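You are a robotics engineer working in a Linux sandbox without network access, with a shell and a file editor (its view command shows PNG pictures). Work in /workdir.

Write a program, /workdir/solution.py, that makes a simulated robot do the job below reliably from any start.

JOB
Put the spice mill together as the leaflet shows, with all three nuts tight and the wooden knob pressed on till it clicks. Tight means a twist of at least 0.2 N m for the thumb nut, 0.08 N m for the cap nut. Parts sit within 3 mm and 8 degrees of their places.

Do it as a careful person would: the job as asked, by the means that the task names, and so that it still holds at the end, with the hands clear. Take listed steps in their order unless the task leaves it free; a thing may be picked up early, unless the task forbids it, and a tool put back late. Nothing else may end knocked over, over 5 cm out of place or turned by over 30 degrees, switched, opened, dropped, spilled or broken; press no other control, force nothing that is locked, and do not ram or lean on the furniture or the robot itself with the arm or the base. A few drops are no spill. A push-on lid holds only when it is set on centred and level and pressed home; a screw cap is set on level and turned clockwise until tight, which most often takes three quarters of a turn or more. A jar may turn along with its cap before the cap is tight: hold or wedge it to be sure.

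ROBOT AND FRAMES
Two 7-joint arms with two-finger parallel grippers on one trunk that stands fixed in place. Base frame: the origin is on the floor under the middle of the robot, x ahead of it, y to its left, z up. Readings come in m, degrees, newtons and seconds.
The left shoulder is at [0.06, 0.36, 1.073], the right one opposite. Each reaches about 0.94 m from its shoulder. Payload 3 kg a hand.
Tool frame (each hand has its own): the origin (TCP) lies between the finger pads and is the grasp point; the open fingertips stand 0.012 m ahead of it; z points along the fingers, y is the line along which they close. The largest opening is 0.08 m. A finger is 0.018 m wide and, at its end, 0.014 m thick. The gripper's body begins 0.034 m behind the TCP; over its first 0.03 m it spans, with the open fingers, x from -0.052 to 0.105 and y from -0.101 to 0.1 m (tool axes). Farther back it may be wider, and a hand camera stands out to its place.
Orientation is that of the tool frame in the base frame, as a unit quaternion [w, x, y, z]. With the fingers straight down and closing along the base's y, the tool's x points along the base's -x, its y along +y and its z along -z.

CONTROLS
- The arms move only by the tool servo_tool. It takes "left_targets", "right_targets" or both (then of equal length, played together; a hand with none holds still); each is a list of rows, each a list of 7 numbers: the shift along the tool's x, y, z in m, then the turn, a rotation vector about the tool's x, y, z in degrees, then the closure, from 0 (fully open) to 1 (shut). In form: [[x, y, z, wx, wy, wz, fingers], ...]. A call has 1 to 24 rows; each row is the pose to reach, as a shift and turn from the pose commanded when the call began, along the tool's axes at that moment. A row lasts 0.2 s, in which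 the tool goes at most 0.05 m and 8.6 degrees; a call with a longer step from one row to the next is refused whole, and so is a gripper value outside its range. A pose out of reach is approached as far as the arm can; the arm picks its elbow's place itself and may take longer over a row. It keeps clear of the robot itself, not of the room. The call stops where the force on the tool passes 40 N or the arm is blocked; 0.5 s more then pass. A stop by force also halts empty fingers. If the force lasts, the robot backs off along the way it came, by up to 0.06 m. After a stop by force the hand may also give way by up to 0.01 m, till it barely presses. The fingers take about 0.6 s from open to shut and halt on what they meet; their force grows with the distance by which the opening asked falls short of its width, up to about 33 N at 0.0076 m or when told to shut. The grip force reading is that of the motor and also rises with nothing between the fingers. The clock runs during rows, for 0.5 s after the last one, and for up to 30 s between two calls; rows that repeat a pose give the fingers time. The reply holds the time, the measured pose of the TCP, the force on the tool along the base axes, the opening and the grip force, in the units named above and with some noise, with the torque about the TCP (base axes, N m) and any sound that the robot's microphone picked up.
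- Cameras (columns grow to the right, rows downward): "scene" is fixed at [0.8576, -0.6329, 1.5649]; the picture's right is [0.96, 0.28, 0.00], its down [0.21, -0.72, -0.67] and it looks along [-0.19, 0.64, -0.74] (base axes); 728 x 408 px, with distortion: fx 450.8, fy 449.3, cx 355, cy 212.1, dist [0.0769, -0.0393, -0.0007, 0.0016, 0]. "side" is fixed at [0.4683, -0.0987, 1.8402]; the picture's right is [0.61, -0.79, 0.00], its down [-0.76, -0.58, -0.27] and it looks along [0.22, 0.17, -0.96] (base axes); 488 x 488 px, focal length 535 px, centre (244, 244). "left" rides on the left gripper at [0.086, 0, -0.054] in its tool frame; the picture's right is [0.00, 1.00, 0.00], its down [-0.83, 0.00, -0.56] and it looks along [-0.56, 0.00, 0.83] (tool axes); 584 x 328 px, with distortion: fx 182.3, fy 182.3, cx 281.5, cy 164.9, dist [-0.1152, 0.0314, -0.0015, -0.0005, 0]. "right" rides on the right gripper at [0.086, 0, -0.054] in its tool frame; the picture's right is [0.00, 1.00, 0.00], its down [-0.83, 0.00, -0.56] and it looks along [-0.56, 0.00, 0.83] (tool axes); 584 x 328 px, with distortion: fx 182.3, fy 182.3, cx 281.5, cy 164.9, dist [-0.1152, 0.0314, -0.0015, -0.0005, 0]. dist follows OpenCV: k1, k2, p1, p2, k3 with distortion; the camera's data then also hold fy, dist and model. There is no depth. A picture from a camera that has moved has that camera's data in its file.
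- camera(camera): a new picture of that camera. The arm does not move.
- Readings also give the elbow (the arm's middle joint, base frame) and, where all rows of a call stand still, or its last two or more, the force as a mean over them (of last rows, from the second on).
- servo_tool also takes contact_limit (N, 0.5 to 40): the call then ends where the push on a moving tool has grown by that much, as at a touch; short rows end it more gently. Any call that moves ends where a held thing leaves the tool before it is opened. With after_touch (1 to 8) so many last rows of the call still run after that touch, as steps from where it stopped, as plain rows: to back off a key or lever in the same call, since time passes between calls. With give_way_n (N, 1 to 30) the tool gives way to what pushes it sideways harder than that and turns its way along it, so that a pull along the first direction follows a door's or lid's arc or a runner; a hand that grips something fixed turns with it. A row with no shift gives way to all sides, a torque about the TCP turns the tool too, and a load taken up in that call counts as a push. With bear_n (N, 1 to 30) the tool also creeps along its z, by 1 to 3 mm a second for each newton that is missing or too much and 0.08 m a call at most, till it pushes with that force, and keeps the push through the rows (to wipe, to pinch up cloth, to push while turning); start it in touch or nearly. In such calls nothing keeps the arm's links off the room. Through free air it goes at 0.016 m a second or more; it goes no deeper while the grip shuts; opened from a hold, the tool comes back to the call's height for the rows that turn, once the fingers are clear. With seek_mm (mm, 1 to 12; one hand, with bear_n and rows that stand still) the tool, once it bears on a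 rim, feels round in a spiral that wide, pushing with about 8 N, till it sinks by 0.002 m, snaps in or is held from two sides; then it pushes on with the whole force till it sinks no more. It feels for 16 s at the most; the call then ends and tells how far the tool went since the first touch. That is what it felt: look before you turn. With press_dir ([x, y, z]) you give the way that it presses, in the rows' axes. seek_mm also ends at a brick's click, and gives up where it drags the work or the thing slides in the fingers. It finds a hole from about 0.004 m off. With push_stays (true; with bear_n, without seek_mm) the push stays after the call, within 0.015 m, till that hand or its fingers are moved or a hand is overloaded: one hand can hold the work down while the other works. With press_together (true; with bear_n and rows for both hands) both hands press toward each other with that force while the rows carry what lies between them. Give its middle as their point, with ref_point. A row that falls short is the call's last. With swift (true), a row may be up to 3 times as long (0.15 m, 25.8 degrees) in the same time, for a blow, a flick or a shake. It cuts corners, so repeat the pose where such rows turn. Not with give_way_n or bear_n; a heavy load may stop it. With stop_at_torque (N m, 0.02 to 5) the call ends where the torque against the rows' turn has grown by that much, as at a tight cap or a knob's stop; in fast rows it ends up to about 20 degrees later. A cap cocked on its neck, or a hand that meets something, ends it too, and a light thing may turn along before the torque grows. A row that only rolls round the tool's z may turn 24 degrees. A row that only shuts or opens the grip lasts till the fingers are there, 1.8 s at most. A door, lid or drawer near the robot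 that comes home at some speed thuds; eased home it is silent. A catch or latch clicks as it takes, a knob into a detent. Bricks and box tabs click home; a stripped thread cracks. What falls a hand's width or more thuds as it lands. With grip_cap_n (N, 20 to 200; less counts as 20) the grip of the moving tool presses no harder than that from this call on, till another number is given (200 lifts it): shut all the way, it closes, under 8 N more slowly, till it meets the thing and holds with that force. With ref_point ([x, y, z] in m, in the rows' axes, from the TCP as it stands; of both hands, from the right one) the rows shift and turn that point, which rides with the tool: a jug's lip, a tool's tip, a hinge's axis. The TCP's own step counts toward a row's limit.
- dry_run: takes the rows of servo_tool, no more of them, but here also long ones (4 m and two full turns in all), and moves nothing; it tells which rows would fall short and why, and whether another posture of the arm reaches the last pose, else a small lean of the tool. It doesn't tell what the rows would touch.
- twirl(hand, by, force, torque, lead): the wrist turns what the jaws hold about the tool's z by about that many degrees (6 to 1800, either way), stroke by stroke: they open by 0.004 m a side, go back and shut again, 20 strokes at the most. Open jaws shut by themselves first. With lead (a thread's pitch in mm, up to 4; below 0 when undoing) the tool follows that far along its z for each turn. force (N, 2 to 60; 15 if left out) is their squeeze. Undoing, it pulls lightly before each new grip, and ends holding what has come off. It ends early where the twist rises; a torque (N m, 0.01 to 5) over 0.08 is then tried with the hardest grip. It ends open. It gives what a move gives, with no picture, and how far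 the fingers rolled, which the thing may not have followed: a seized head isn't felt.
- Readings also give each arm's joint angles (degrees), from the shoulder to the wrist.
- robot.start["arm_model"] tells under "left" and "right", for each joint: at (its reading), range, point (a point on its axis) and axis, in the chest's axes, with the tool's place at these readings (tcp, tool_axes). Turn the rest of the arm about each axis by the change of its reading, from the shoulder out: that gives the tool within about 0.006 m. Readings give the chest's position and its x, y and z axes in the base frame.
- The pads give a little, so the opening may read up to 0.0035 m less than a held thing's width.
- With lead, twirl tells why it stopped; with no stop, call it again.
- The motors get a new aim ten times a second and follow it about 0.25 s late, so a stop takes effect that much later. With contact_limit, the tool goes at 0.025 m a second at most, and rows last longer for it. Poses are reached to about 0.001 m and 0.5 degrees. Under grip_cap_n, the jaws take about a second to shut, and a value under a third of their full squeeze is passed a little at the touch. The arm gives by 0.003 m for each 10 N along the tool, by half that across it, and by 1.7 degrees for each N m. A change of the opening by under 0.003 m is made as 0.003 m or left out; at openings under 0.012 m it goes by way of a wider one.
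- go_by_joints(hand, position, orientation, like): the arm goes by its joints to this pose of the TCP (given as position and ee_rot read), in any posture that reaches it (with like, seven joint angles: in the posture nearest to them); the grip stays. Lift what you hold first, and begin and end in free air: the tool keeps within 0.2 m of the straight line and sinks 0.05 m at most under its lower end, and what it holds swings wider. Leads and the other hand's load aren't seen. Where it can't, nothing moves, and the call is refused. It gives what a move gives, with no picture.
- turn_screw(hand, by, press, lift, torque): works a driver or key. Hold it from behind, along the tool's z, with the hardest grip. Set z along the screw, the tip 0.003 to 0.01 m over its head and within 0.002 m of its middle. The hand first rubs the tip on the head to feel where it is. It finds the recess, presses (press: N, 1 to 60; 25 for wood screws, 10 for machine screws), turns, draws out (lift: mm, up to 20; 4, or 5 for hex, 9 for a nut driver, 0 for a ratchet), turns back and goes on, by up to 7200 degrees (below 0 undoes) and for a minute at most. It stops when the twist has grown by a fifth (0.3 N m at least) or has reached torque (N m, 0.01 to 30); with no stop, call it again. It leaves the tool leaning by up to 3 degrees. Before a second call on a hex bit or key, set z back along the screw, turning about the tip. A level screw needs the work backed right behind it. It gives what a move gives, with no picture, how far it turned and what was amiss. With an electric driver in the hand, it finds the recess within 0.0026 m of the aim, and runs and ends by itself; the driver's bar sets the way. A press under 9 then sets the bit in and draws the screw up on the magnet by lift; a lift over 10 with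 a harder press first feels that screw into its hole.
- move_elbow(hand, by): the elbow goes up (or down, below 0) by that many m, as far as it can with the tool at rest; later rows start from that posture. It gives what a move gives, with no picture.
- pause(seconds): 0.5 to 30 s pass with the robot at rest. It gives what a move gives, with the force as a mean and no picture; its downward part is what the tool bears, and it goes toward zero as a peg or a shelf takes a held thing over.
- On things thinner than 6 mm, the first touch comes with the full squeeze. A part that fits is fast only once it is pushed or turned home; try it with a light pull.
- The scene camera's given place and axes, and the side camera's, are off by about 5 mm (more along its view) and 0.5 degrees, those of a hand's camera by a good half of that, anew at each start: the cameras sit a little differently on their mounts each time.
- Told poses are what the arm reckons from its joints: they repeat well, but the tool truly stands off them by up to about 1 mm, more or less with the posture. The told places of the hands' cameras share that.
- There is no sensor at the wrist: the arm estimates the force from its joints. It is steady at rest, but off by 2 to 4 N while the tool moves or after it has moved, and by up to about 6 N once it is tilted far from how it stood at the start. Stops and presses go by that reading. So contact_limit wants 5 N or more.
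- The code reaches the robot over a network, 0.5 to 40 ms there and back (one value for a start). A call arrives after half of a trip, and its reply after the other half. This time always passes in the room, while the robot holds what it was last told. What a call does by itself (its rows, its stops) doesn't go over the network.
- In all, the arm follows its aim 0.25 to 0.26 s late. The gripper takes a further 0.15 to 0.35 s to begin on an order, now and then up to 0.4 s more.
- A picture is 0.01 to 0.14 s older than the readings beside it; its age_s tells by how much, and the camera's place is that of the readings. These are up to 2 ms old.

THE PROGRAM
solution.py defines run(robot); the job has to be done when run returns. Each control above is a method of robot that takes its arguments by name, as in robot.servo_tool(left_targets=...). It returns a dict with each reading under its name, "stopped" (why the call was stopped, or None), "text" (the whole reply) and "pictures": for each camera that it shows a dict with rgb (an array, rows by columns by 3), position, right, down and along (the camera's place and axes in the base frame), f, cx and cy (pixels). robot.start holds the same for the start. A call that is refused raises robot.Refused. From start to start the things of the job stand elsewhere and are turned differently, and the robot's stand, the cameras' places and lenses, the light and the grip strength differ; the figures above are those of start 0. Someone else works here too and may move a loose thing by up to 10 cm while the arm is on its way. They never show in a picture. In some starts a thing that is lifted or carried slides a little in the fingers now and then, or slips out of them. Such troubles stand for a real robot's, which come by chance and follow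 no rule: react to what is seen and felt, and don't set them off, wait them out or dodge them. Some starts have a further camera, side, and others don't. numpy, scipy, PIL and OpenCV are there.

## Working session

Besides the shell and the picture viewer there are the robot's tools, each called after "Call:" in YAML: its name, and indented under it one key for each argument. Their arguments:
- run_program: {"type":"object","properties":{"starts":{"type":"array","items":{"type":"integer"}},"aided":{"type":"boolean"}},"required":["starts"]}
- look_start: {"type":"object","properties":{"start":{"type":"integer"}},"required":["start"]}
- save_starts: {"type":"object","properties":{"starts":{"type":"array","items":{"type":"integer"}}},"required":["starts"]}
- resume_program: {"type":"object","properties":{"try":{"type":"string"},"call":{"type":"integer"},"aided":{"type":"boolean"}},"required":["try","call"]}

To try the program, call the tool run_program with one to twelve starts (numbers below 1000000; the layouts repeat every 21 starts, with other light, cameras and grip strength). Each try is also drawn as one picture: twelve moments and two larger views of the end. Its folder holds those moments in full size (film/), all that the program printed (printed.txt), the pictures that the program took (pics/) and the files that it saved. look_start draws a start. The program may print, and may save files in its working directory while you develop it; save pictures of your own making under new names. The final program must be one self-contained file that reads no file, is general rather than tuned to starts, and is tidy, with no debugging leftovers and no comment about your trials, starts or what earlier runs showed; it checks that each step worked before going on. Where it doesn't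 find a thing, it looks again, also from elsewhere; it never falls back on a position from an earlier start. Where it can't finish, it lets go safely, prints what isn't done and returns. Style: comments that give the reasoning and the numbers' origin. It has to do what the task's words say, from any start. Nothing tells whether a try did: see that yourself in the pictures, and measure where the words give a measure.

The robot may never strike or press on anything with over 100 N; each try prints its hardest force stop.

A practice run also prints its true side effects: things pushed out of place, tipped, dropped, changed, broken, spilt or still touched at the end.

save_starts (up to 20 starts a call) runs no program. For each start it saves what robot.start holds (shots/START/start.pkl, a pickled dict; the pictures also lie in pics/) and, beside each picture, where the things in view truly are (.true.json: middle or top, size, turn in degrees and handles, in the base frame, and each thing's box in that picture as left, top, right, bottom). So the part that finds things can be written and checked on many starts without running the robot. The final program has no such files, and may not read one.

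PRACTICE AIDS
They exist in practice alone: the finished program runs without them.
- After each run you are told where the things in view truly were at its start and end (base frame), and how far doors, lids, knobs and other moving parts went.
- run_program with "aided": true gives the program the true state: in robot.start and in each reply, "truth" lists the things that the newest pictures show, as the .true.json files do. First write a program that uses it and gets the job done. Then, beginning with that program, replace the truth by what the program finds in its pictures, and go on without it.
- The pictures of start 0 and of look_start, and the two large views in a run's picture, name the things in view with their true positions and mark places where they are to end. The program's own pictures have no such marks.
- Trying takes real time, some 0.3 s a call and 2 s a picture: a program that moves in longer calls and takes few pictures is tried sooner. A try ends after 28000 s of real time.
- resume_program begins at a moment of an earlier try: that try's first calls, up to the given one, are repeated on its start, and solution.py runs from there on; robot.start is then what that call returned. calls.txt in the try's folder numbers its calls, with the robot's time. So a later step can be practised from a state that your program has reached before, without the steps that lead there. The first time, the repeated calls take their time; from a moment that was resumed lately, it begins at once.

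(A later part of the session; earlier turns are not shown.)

Call:
run_program:
  starts: [1000,1001,1002,1003,1004,1005,1006,1007,1008,1009,1010,1011]

```text
start 1000: the program ran to its end; ended at 1645 s after 763 calls; force stops 0; side effects: none; picture: runs/046_start1000/film.png
truly, at the start (base frame, m): mill case middle [0.792, 0.06, 0.82], turned -117.0 degrees; spice drawer middle [0.623, 0.253, 0.761], turned -78.0 degrees; mill shaft middle [0.834, 0.25, 0.813], turned -109.0 degrees; cone burr middle [0.815, 0.323, 0.752], turned -103.0 degrees; ring burr middle [0.669, 0.393, 0.75], turned -118.0 degrees; brass hopper middle [0.777, 0.404, 0.761], turned -88.0 degrees; iron bridge middle [0.855, -0.119, 0.745], turned -75.0 degrees; bronze bush middle [0.749, -0.092, 0.75], turned -60.0 degrees; spacer ring middle [0.795, -0.157, 0.746], turned -93.0 degrees; crank arm middle [0.631, 0.009, 0.753], turned -100.0 degrees; thumb nut middle [0.762, -0.226, 0.748], turned -96.0 degrees; thumb nut middle [0.687, -0.315, 0.748], turned -75.0 degrees; cap nut middle [0.83, -0.295, 0.751], turned -127.0 degrees; wooden knob middle [0.675, -0.23, 0.757], turned -111.0 degrees; shaft holder middle [0.834, 0.25, 0.753], turned -109.0 degrees
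truly, at the end (base frame, m): mill case middle [0.792, 0.059, 0.82], turned -117.0 degrees; spice drawer middle [0.771, 0.07, 0.775], turned -117.0 degrees; mill shaft middle [0.791, 0.06, 0.866], turned -118.0 degrees; cone burr middle [0.791, 0.059, 0.836], turned 3.0 degrees; ring burr middle [0.791, 0.059, 0.834], turned 3.0 degrees; brass hopper middle [0.792, 0.06, 0.858], turned -141.0 degrees; iron bridge middle [0.792, 0.06, 0.885], turned 62.0 degrees; bronze bush middle [0.791, 0.059, 0.89], turned -71.0 degrees; spacer ring middle [0.791, 0.06, 0.906], turned -63.0 degrees; crank arm middle [0.772, 0.023, 0.924], turned -117.0 degrees; thumb nut middle [0.769, 0.015, 0.897], turned -88.0 degrees; thumb nut middle [0.815, 0.103, 0.897], turned -35.0 degrees; cap nut middle [0.791, 0.06, 0.933], turned -74.0 degrees; wooden knob middle [0.752, -0.016, 0.937], turned -102.0 degrees; star knob middle [0.67, 0.695, 0.751], turned -90.0 degrees; shaft holder middle [0.834, 0.25, 0.753], turned -109.0 degrees
the spice mill is put together

start 1001: the program ran to its end; ended at 1432 s after 656 calls; force stops 0; side effects: none; picture: runs/046_start1001/film.png
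truly, at the start (base frame, m): mill case middle [0.737, 0.049, 0.82], turned -94.0 degrees; spice drawer middle [0.649, 0.275, 0.761], turned -75.0 degrees; mill shaft middle [0.784, 0.215, 0.813], turned -117.0 degrees; cone burr middle [0.771, 0.29, 0.752], turned -62.0 degrees; ring burr middle [0.699, 0.356, 0.75], turned -88.0 degrees; brass hopper middle [0.901, 0.356, 0.761], turned -54.0 degrees; iron bridge middle [0.844, -0.168, 0.745], turned -91.0 degrees; bronze bush middle [0.649, -0.062, 0.75], turned -101.0 degrees; spacer ring middle [0.781, -0.177, 0.746], turned -73.0 degrees; crank arm middle [0.671, -0.155, 0.753], turned -86.0 degrees; thumb nut middle [0.798, -0.233, 0.748], turned -93.0 degrees; thumb nut middle [0.811, -0.324, 0.748], turned -107.0 degrees; cap nut middle [0.932, -0.226, 0.751], turned -60.0 degrees; wooden knob middle [0.741, -0.301, 0.757], turned -78.0 degrees; shaft holder middle [0.784, 0.215, 0.753], turned -117.0 degrees
truly, at the end (base frame, m): mill case middle [0.737, 0.049, 0.82], turned -94.0 degrees; spice drawer middle [0.713, 0.05, 0.775], turned -94.0 degrees; mill shaft middle [0.737, 0.049, 0.866], turned -154.0 degrees; cone burr middle [0.737, 0.049, 0.836], turned 27.0 degrees; ring burr middle [0.737, 0.05, 0.834], turned -154.0 degrees; brass hopper middle [0.738, 0.049, 0.858], turned -77.0 degrees; iron bridge middle [0.737, 0.05, 0.885], turned -94.0 degrees; bronze bush middle [0.737, 0.05, 0.89], turned -108.0 degrees; spacer ring middle [0.737, 0.049, 0.906], turned -54.0 degrees; crank arm middle [0.735, 0.008, 0.924], turned -94.0 degrees; thumb nut middle [0.734, 0.0, 0.897], turned -93.0 degrees; thumb nut middle [0.74, 0.099, 0.897], turned -118.0 degrees; cap nut middle [0.737, 0.049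, 0.933], turned -82.0 degrees; wooden knob middle [0.732, -0.036, 0.937], turned -52.0 degrees; star knob middle [0.67, 0.695, 0.751], turned -90.0 degrees; shaft holder middle [0.784, 0.215, 0.753], turned -117.0 degrees
the spice mill is put together

start 1002: the program ran to its end; ended at 1534 s after 685 calls; force stops 0; side effects: none; picture: runs/046_start1002/film.png
truly, at the start (base frame, m): mill case middle [0.779, 0.08, 0.82], turned -55.0 degrees; spice drawer middle [0.62, 0.243, 0.761], turned -86.0 degrees; mill shaft middle [0.841, 0.246, 0.813], turned -104.0 degrees; cone burr middle [0.751, 0.344, 0.752], turned -90.0 degrees; ring burr middle [0.682, 0.351, 0.75], turned -86.0 degrees; brass hopper middle [0.924, 0.368, 0.761], turned -78.0 degrees; iron bridge middle [0.817, -0.114, 0.745], turned -96.0 degrees; bronze bush middle [0.763, -0.107, 0.75], turned -67.0 degrees; spacer ring middle [0.682, -0.069, 0.746], turned -56.0 degrees; crank arm middle [0.585, -0.013, 0.753], turned -86.0 degrees; thumb nut middle [0.751, -0.245, 0.748], turned -104.0 degrees; thumb nut middle [0.751, -0.331, 0.748], turned -93.0 degrees; cap nut middle [0.802, -0.219, 0.751], turned -55.0 degrees; wooden knob middle [0.601, -0.118, 0.757], turned -97.0 degrees; shaft holder middle [0.841, 0.246, 0.753], turned -104.0 degrees
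truly, at the end (base frame, m): mill case middle [0.754, 0.086, 0.82], turned -56.0 degrees; spice drawer middle [0.735, 0.073, 0.775], turned -56.0 degrees; mill shaft middle [0.754, 0.087, 0.866], turned -56.0 degrees; cone burr middle [0.754, 0.087, 0.836], turned -58.0 degrees; ring burr middle [0.754, 0.087, 0.834], turned -116.0 degrees; brass hopper middle [0.754, 0.088, 0.858], turned -86.0 degrees; iron bridge middle [0.754, 0.087, 0.885], turned -56.0 degrees; bronze bush middle [0.755, 0.087, 0.89], turned -30.0 degrees; spacer ring middle [0.755, 0.086, 0.906], turned -30.0 degrees; crank arm middle [0.778, 0.052, 0.924], turned -56.0 degrees; thumb nut middle [0.782, 0.045, 0.897], turned -70.0 degrees; thumb nut middle [0.726, 0.128, 0.897], turned -70.0 degrees; cap nut middle [0.755, 0.087, 0.933], turned 42.0 degrees; wooden knob middle [0.802, 0.016, 0.937], turned -71.0 degrees; star knob middle [0.67, 0.695, 0.751], turned -90.0 degrees; shaft holder middle [0.842, 0.246, 0.753], turned -104.0 degrees
the spice mill is put together

start 1003: the program ran to its end; ended at 1653 s after 782 calls; force stops 0; side effects: none; picture: runs/046_start1003/film.png
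truly, at the start (base frame, m): mill case middle [0.79, 0.061, 0.82], turned -60.0 degrees; spice drawer middle [0.703, 0.255, 0.761], turned -120.0 degrees; mill shaft middle [0.849, 0.224, 0.813], turned -89.0 degrees; cone burr middle [0.759, 0.364, 0.752], turned -101.0 degrees; ring burr middle [0.682, 0.372, 0.75], turned -124.0 degrees; brass hopper middle [0.86, 0.39, 0.761], turned -82.0 degrees; iron bridge middle [0.848, -0.149, 0.745], turned -83.0 degrees; bronze bush middle [0.679, -0.092, 0.75], turned -62.0 degrees; spacer ring middle [0.714, -0.151, 0.746], turned -99.0 degrees; crank arm middle [0.602, -0.118, 0.753], turned -76.0 degrees; thumb nut middle [0.713, -0.269, 0.748], turned -113.0 degrees; thumb nut middle [0.781, -0.218, 0.748], turned -71.0 degrees; cap nut middle [0.896, -0.272, 0.751], turned -60.0 degrees; wooden knob middle [0.659, -0.159, 0.757], turned -102.0 degrees
truly, at the end (base frame, m): mill case middle [0.749, 0.073, 0.82], turned -61.0 degrees; spice drawer middle [0.729, 0.061, 0.775], turned -61.0 degrees; mill shaft middle [0.75, 0.073, 0.866], turned -61.0 degrees; cone burr middle [0.749, 0.073, 0.836], turned -118.0 degrees; ring burr middle [0.749, 0.073, 0.834], turned 179.0 degrees; brass hopper middle [0.749, 0.074, 0.858], turned -126.0 degrees; iron bridge middle [0.749, 0.073, 0.885], turned 120.0 degrees; bronze bush middle [0.75, 0.073, 0.89], turned -16.0 degrees; spacer ring middle [0.75, 0.073, 0.906], turned -71.0 degrees; crank arm middle [0.77, 0.036, 0.924], turned -61.0 degrees; thumb nut middle [0.774, 0.029, 0.897], turned -41.0 degrees; thumb nut middle [0.725, 0.116, 0.897], turned -69.0 degrees; cap nut middle [0.75, 0.073, 0.933], turned 24.0 degrees; wooden knob middle [0.791, -0.002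, 0.937], turned -104.0 degrees; star knob middle [0.67, 0.695, 0.751], turned -90.0 degrees
setback: the left arm fell short
the spice mill is put together

start 1004: the program ran to its end; ended at 1470 s after 698 calls; force stops 0; side effects: none; picture: runs/046_start1004/film.png
truly, at the start (base frame, m): mill case middle [0.792, 0.078, 0.82], turned -104.0 degrees; spice drawer middle [0.641, 0.258, 0.761], turned -80.0 degrees; mill shaft middle [0.829, 0.225, 0.813], turned -86.0 degrees; cone burr middle [0.787, 0.316, 0.752], turned -101.0 degrees; ring burr middle [0.753, 0.401, 0.75], turned -71.0 degrees; brass hopper middle [0.895, 0.376, 0.761], turned -109.0 degrees; iron bridge middle [0.84, -0.125, 0.745], turned -92.0 degrees; bronze bush middle [0.747, -0.098, 0.75], turned -76.0 degrees; spacer ring middle [0.725, -0.169, 0.746], turned -82.0 degrees; crank arm middle [0.623, -0.084, 0.753], turned -61.0 degrees; thumb nut middle [0.807, -0.237, 0.748], turned -79.0 degrees; thumb nut middle [0.748, -0.224, 0.748], turned -68.0 degrees; cap nut middle [0.753, -0.302, 0.751], turned -110.0 degrees; wooden knob middle [0.596, -0.185, 0.757], turned -55.0 degrees; shaft holder middle [0.829, 0.225, 0.753], turned -86.0 degrees
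truly, at the end (base frame, m): mill case middle [0.792, 0.078, 0.82], turned -104.0 degrees; spice drawer middle [0.769, 0.083, 0.775], turned -104.0 degrees; mill shaft middle [0.792, 0.078, 0.866], turned -104.0 degrees; cone burr middle [0.792, 0.078, 0.836], turned -105.0 degrees; ring burr middle [0.792, 0.078, 0.834], turned -165.0 degrees; brass hopper middle [0.792, 0.078, 0.858], turned -132.0 degrees; iron bridge middle [0.791, 0.078, 0.885], turned -104.0 degrees; bronze bush middle [0.792, 0.078, 0.89], turned -59.0 degrees; spacer ring middle [0.792, 0.079, 0.906], turned -46.0 degrees; crank arm middle [0.781, 0.038, 0.924], turned -105.0 degrees; thumb nut middle [0.804, 0.126, 0.897], turned -23.0 degrees; thumb nut middle [0.779, 0.029, 0.897], turned -63.0 degrees; cap nut middle [0.792, 0.079, 0.933], turned -38.0 degrees; wooden knob middle [0.769, -0.004, 0.937], turned -48.0 degrees; star knob middle [0.67, 0.695, 0.751], turned -90.0 degrees
the spice mill is put together

start 1005: the program ran to its end; ended at 1635 s after 771 calls; force stops 0; side effects: none; picture: runs/046_start1005/film.png
truly, at the start (base frame, m): mill case middle [0.796, 0.084, 0.82], turned -96.0 degrees; spice drawer middle [0.642, 0.16, 0.761], turned -117.0 degrees; mill shaft middle [0.815, 0.225, 0.813], turned -124.0 degrees; cone burr middle [0.799, 0.363, 0.752], turned -84.0 degrees; ring burr middle [0.723, 0.395, 0.75], turned -65.0 degrees; brass hopper middle [0.929, 0.363, 0.761], turned -74.0 degrees; iron bridge middle [0.851, -0.103, 0.745], turned -91.0 degrees; bronze bush middle [0.654, 0.055, 0.75], turned -124.0 degrees; spacer ring middle [0.769, -0.085, 0.746], turned -54.0 degrees; crank arm middle [0.601, -0.086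, 0.753], turned -85.0 degrees; thumb nut middle [0.716, -0.273, 0.748], turned -69.0 degrees; thumb nut middle [0.7, -0.329, 0.748], turned -86.0 degrees; cap nut middle [0.778, -0.215, 0.751], turned -91.0 degrees; wooden knob middle [0.612, -0.209, 0.757], turned -127.0 degrees; shaft holder middle [0.815, 0.225, 0.753], turned -124.0 degrees
truly, at the end (base frame, m): mill case middle [0.787, 0.082, 0.82], turned -97.0 degrees; spice drawer middle [0.764, 0.084, 0.775], turned -97.0 degrees; mill shaft middle [0.788, 0.082, 0.866], turned 143.0 degrees; cone burr middle [0.787, 0.082, 0.836], turned -161.0 degrees; ring burr middle [0.787, 0.082, 0.834], turned -157.0 degrees; brass hopper middle [0.788, 0.082, 0.858], turned -98.0 degrees; iron bridge middle [0.788, 0.082, 0.885], turned -98.0 degrees; bronze bush middle [0.788, 0.082, 0.89], turned -167.0 degrees; spacer ring middle [0.788, 0.082, 0.906], turned -47.0 degrees; crank arm middle [0.783, 0.041, 0.924], turned -97.0 degrees; thumb nut middle [0.781, 0.032, 0.897], turned -59.0 degrees; thumb nut middle [0.794, 0.131, 0.897], turned -60.0 degrees; cap nut middle [0.788, 0.082, 0.933], turned -109.0 degrees; wooden knob middle [0.777, -0.003, 0.937], turned -112.0 degrees; star knob middle [0.67, 0.695, 0.751], turned -90.0 degrees; shaft holder middle [0.815, 0.225, 0.753], turned -124.0 degrees
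setback: the bush is not where it was
the spice mill is put together

start 1006: the program ran to its end; ended at 1816 s after 774 calls; force stops 1, the hardest at 40 N; side effects: none; picture: runs/046_start1006/film.png
truly, at the start (base frame, m): mill case middle [0.793, 0.077, 0.82], turned -60.0 degrees; spice drawer middle [0.705, 0.232, 0.761], turned -89.0 degrees; mill shaft middle [0.83, 0.222, 0.813], turned -88.0 degrees; cone burr middle [0.793, 0.285, 0.752], turned -82.0 degrees; ring burr middle [0.691, 0.317, 0.75], turned -123.0 degrees; brass hopper middle [0.939, 0.329, 0.761], turned -64.0 degrees; iron bridge middle [0.83, -0.116, 0.745], turned -97.0 degrees; bronze bush middle [0.732, -0.053, 0.75], turned -96.0 degrees; spacer ring middle [0.762, -0.181, 0.746], turned -89.0 degrees; crank arm middle [0.643, -0.096, 0.753], turned -84.0 degrees; thumb nut middle [0.713, -0.108, 0.748], turned -84.0 degrees; thumb nut middle [0.765, -0.266, 0.748], turned -62.0 degrees; cap nut middle [0.78, -0.317, 0.751], turned -113.0 degrees; wooden knob middle [0.591, -0.236, 0.757], turned -66.0 degrees
truly, at the end (base frame, m): mill case middle [0.76, 0.087, 0.82], turned -61.0 degrees; spice drawer middle [0.739, 0.076, 0.775], turned -61.0 degrees; mill shaft middle [0.759, 0.088, 0.866], turned -122.0 degrees; cone burr middle [0.759, 0.088, 0.836], turned -1.0 degrees; ring burr middle [0.76, 0.088, 0.834], turned -121.0 degrees; brass hopper middle [0.76, 0.089, 0.858], turned -67.0 degrees; iron bridge middle [0.759, 0.087, 0.885], turned -61.0 degrees; bronze bush middle [0.759, 0.088, 0.89], turned -75.0 degrees; spacer ring middle [0.759, 0.088, 0.906], turned -41.0 degrees; crank arm middle [0.779, 0.051, 0.924], turned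 -61.0 degrees; thumb nut middle [0.736, 0.131, 0.897], turned -68.0 degrees; thumb nut middle [0.784, 0.043, 0.897], turned -12.0 degrees; cap nut middle [0.759, 0.088, 0.933], turned -84.0 degrees; wooden knob middle [0.8, 0.013, 0.937], turned -75.0 degrees; star knob middle [0.67, 0.695, 0.751], turned -90.0 degrees
setback: the drawer is not where it was
the spice mill is put together

start 1007: the program ran to its end; ended at 1531 s after 674 calls; force stops 0; side effects: none; picture: runs/046_start1007/film.png
truly, at the start (base frame, m): mill case middle [0.774, 0.083, 0.82], turned -100.0 degrees; spice drawer middle [0.637, 0.235, 0.761], turned -104.0 degrees; mill shaft middle [0.776, 0.254, 0.813], turned -82.0 degrees; cone burr middle [0.85, 0.28, 0.752], turned -76.0 degrees; ring burr middle [0.637, 0.381, 0.75], turned -102.0 degrees; brass hopper middle [0.938, 0.359, 0.761], turned -109.0 degrees; iron bridge middle [0.831, -0.149, 0.745], turned -70.0 degrees; bronze bush middle [0.695, -0.104, 0.75], turned -118.0 degrees; spacer ring middle [0.74, -0.167, 0.746], turned -52.0 degrees; crank arm middle [0.631, -0.001, 0.753], turned -122.0 degrees; thumb nut middle [0.71, -0.229, 0.748], turned -86.0 degrees; thumb nut middle [0.766, -0.282, 0.748], turned -99.0 degrees; cap nut middle [0.906, -0.214, 0.751], turned -59.0 degrees; wooden knob middle [0.631, -0.136, 0.757], turned -79.0 degrees; shaft holder middle [0.776, 0.254, 0.753], turned -82.0 degrees
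truly, at the end (base frame, m): mill case middle [0.774, 0.084, 0.82], turned -101.0 degrees; spice drawer middle [0.751, 0.088, 0.775], turned -101.0 degrees; mill shaft middle [0.774, 0.084, 0.866], turned -162.0 degrees; cone burr middle [0.774, 0.084, 0.836], turned -103.0 degrees; ring burr middle [0.774, 0.084, 0.834], turned -160.0 degrees; brass hopper middle [0.775, 0.084, 0.858], turned -127.0 degrees; iron bridge middle [0.774, 0.083, 0.885], turned -100.0 degrees; bronze bush middle [0.774, 0.084, 0.89], turned -90.0 degrees; spacer ring middle [0.775, 0.084, 0.906], turned -6.0 degrees; crank arm middle [0.767, 0.043, 0.924], turned -101.0 degrees; thumb nut middle [0.783, 0.133, 0.897], turned -44.0 degrees; thumb nut middle [0.765, 0.034, 0.897], turned -92.0 degrees; cap nut middle [0.775, 0.084, 0.933], turned -102.0 degrees; wooden knob middle [0.758, 0.0, 0.937], turned -70.0 degrees; shaft holder middle [0.776, 0.254, 0.753], turned -82.0 degrees; star knob middle [0.67, 0.695, 0.751], turned -90.0 degrees
the spice mill is put together

start 1008: the program ran to its end; ended at 1406 s after 646 calls; force stops 0; side effects: none; picture: runs/046_start1008/film.png
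truly, at the start (base frame, m): mill case middle [0.765, 0.087, 0.82], turned -102.0 degrees; spice drawer middle [0.656, 0.23, 0.761], turned -90.0 degrees; mill shaft middle [0.779, 0.236, 0.813], turned -80.0 degrees; cone burr middle [0.688, 0.297, 0.752], turned -55.0 degrees; ring burr middle [0.688, 0.372, 0.75], turned -98.0 degrees; brass hopper middle [0.918, 0.339, 0.761], turned -116.0 degrees; iron bridge middle [0.839, -0.101, 0.745], turned -103.0 degrees; bronze bush middle [0.666, -0.091, 0.75], turned -62.0 degrees; spacer ring middle [0.76, -0.121, 0.746], turned -114.0 degrees; crank arm middle [0.63, -0.004, 0.753], turned -90.0 degrees; thumb nut middle [0.715, -0.176, 0.748], turned -83.0 degrees; thumb nut middle [0.772, -0.304, 0.748], turned -67.0 degrees; cap nut middle [0.745, -0.24, 0.751], turned -75.0 degrees; wooden knob middle [0.597, -0.163, 0.757], turned -93.0 degrees; shaft holder middle [0.779, 0.236, 0.753], turned -80.0 degrees
truly, at the end (base frame, m): mill case middle [0.764, 0.086, 0.82], turned -102.0 degrees; spice drawer middle [0.741, 0.091, 0.775], turned -102.0 degrees; mill shaft middle [0.764, 0.087, 0.866], turned -103.0 degrees; cone burr middle [0.764, 0.086, 0.836], turned -103.0 degrees; ring burr middle [0.765, 0.086, 0.834], turned -163.0 degrees; brass hopper middle [0.765, 0.086, 0.858], turned -128.0 degrees; iron bridge middle [0.765, 0.086, 0.885], turned -103.0 degrees; bronze bush middle [0.764, 0.086, 0.89], turned -58.0 degrees; spacer ring middle [0.764, 0.087, 0.906], turned -68.0 degrees; crank arm middle [0.755, 0.046, 0.924], turned -102.0 degrees; thumb nut middle [0.775, 0.135, 0.897], turned -53.0 degrees; thumb nut middle [0.754, 0.038, 0.897], turned -61.0 degrees; cap nut middle [0.764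, 0.086, 0.933], turned 2.0 degrees; wooden knob middle [0.746, 0.003, 0.937], turned -75.0 degrees; shaft holder middle [0.778, 0.237, 0.753], turned -80.0 degrees; star knob middle [0.67, 0.695, 0.751], turned -90.0 degrees
the spice mill is put together

start 1009: the program ran to its end; ended at 1706 s after 874 calls; force stops 0; side effects: none; picture: runs/046_start1009/film.png
truly, at the start (base frame, m): mill case middle [0.764, 0.073, 0.82], turned -93.0 degrees; spice drawer middle [0.676, 0.277, 0.761], turned -107.0 degrees; mill shaft middle [0.868, 0.247, 0.813], turned -111.0 degrees; cone burr middle [0.784, 0.292, 0.752], turned -77.0 degrees; ring burr middle [0.694, 0.388, 0.75], turned -95.0 degrees; brass hopper middle [0.914, 0.366, 0.761], turned -108.0 degrees; iron bridge middle [0.817, -0.124, 0.745], turned -89.0 degrees; bronze bush middle [0.714, -0.088, 0.75], turned -99.0 degrees; spacer ring middle [0.764, -0.091, 0.746], turned -94.0 degrees; crank arm middle [0.635, 0.02, 0.753], turned -79.0 degrees; thumb nut middle [0.72, -0.203, 0.748], turned -61.0 degrees; thumb nut middle [0.871, -0.332, 0.748], turned -69.0 degrees; cap nut middle [0.794, -0.272, 0.751], turned -79.0 degrees; wooden knob middle [0.783, -0.222, 0.757], turned -109.0 degrees; shaft holder middle [0.868, 0.247, 0.753], turned -111.0 degrees
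truly, at the end (base frame, m): mill case middle [0.763, 0.074, 0.82], turned -93.0 degrees; spice drawer middle [0.74, 0.074, 0.775], turned -93.0 degrees; mill shaft middle [0.763, 0.074, 0.866], turned -93.0 degrees; cone burr middle [0.763, 0.074, 0.836], turned -89.0 degrees; ring burr middle [0.763, 0.073, 0.834], turned -152.0 degrees; brass hopper middle [0.764, 0.073, 0.858], turned -130.0 degrees; iron bridge middle [0.763, 0.074, 0.885], turned -93.0 degrees; bronze bush middle [0.763, 0.073, 0.89], turned -104.0 degrees; spacer ring middle [0.764, 0.073, 0.906], turned -116.0 degrees; crank arm middle [0.761, 0.032, 0.924], turned -94.0 degrees; thumb nut middle [0.761, 0.024, 0.897], turned -69.0 degrees; thumb nut middle [0.766, 0.124, 0.897], turned 177.0 degrees; cap nut middle [0.764, 0.074, 0.933], turned 12.0 degrees; wooden knob middle [0.758, -0.012, 0.937], turned -92.0 degrees; star knob middle [0.67, 0.695, 0.751], turned -90.0 degrees
setback: the crank is not where it was
setback: the right arm was held up on its way, or lost its load
setback: the thumb nut is not where it was
the spice mill is put together

start 1010: the program ran to its end; ended at 1459 s after 669 calls; force stops 0; side effects: none; picture: runs/046_start1010/film.png
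truly, at the start (base frame, m): mill case middle [0.784, 0.086, 0.82], turned -116.0 degrees; spice drawer middle [0.65, 0.25, 0.761], turned -97.0 degrees; mill shaft middle [0.797, 0.249, 0.813], turned -100.0 degrees; cone burr middle [0.765, 0.325, 0.752], turned -93.0 degrees; ring burr middle [0.611, 0.336, 0.75], turned -82.0 degrees; brass hopper middle [0.85, 0.395, 0.761], turned -74.0 degrees; iron bridge middle [0.836, -0.162, 0.745], turned -103.0 degrees; bronze bush middle [0.816, -0.058, 0.75], turned -84.0 degrees; spacer ring middle [0.675, -0.166, 0.746], turned -114.0 degrees; crank arm middle [0.604, -0.069, 0.753], turned -61.0 degrees; thumb nut middle [0.711, -0.24, 0.748], turned -96.0 degrees; thumb nut middle [0.738, -0.306, 0.748], turned -114.0 degrees; cap nut middle [0.905, -0.232, 0.751], turned -96.0 degrees; wooden knob middle [0.616, -0.157, 0.757], turned -61.0 degrees
truly, at the end (base frame, m): mill case middle [0.784, 0.085, 0.82], turned -115.0 degrees; spice drawer middle [0.762, 0.095, 0.775], turned -115.0 degrees; mill shaft middle [0.785, 0.086, 0.866], turned -116.0 degrees; cone burr middle [0.784, 0.086, 0.836], turned -117.0 degrees; ring burr middle [0.784, 0.086, 0.834], turned -175.0 degrees; brass hopper middle [0.784, 0.086, 0.858], turned -97.0 degrees; iron bridge middle [0.784, 0.085, 0.885], turned -116.0 degrees; bronze bush middle [0.785, 0.086, 0.89], turned -101.0 degrees; spacer ring middle [0.785, 0.086, 0.906], turned -72.0 degrees; crank arm middle [0.767, 0.049, 0.924], turned -116.0 degrees; thumb nut middle [0.762, 0.04, 0.897], turned -105.0 degrees; thumb nut middle [0.805, 0.131, 0.897], turned -75.0 degrees; cap nut middle [0.785, 0.086, 0.933], turned -89.0 degrees; wooden knob middle [0.748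, 0.01, 0.937], turned -41.0 degrees; shaft holder middle [0.797, 0.249, 0.753], turned -100.0 degrees; star knob middle [0.67, 0.695, 0.751], turned -90.0 degrees
the spice mill is put together

start 1011: the program ran to its end; ended at 1620 s after 788 calls; force stops 0; side effects: none; picture: runs/046_start1011/film.png
truly, at the start (base frame, m): mill case middle [0.743, 0.07, 0.82], turned -105.0 degrees; spice drawer middle [0.69, 0.24, 0.761], turned -88.0 degrees; mill shaft middle [0.858, 0.214, 0.813], turned -84.0 degrees; cone burr middle [0.739, 0.315, 0.752], turned -69.0 degrees; ring burr middle [0.621, 0.35, 0.75], turned -125.0 degrees; brass hopper middle [0.844, 0.392, 0.761], turned -109.0 degrees; iron bridge middle [0.881, -0.144, 0.745], turned -89.0 degrees; bronze bush middle [0.831, -0.064, 0.75], turned -103.0 degrees; spacer ring middle [0.782, -0.083, 0.746], turned -78.0 degrees; crank arm middle [0.684, -0.118, 0.753], turned -74.0 degrees; thumb nut middle [0.799, -0.246, 0.748], turned -104.0 degrees; thumb nut middle [0.741, -0.211, 0.748], turned -112.0 degrees; cap nut middle [0.783, -0.297, 0.751], turned -72.0 degrees; wooden knob middle [0.606, -0.109, 0.757], turned -52.0 degrees
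truly, at the end (base frame, m): mill case middle [0.743, 0.071, 0.82], turned -105.0 degrees; spice drawer middle [0.72, 0.077, 0.775], turned -105.0 degrees; mill shaft middle [0.743, 0.072, 0.866], turned -165.0 degrees; cone burr middle [0.743, 0.071, 0.836], turned 138.0 degrees; ring burr middle [0.743, 0.071, 0.834], turned 136.0 degrees; brass hopper middle [0.743, 0.071, 0.858], turned -133.0 degrees; iron bridge middle [0.743, 0.071, 0.885], turned -105.0 degrees; bronze bush middle [0.743, 0.072, 0.89], turned -91.0 degrees; spacer ring middle [0.743, 0.072, 0.906], turned -114.0 degrees; crank arm middle [0.733, 0.032, 0.924], turned -105.0 degrees; thumb nut middle [0.73, 0.022, 0.897], turned -72.0 degrees; thumb nut middle [0.755, 0.119, 0.897], turned -143.0 degrees; cap nut middle [0.743, 0.073, 0.933], turned -109.0 degrees; wooden knob middle [0.721, -0.01, 0.938], turned -46.0 degrees; star knob middle [0.67, 0.695, 0.751], turned -90.0 degrees
setback: the right arm was held up on its way, or lost its load
the spice mill is put together
```

View /workdir/runs/046_start1006/film.png

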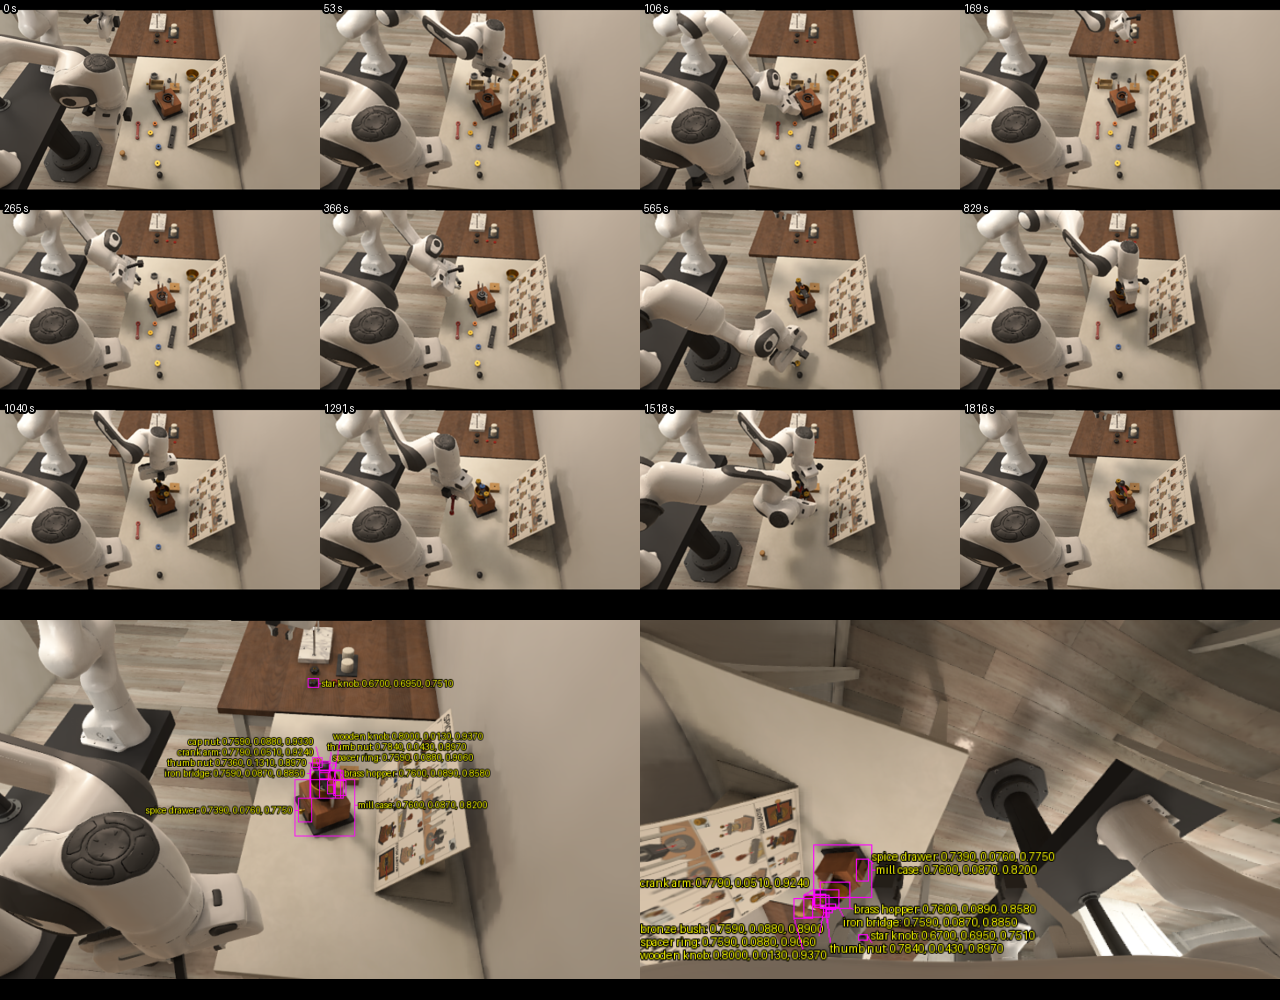

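```bash
cd /workdir; ls runs/046_start1006; cat runs/046_start1006/printed.txt; grep -n -i -E "stop|force" runs/046_start1006/calls.txt | head -20; head -5 runs/046_start1006/calls.txt
```

```text
calls.txt
film
film.png
pics
printed.txt
solution.py
setback: the drawer is not where it was
the spice mill is put together
1 1.2 s servo_tool
2 1.3 s dry_run
3 3.8 s servo_tool
4 3.8 s dry_run
5 9.3 s servo_tool
```

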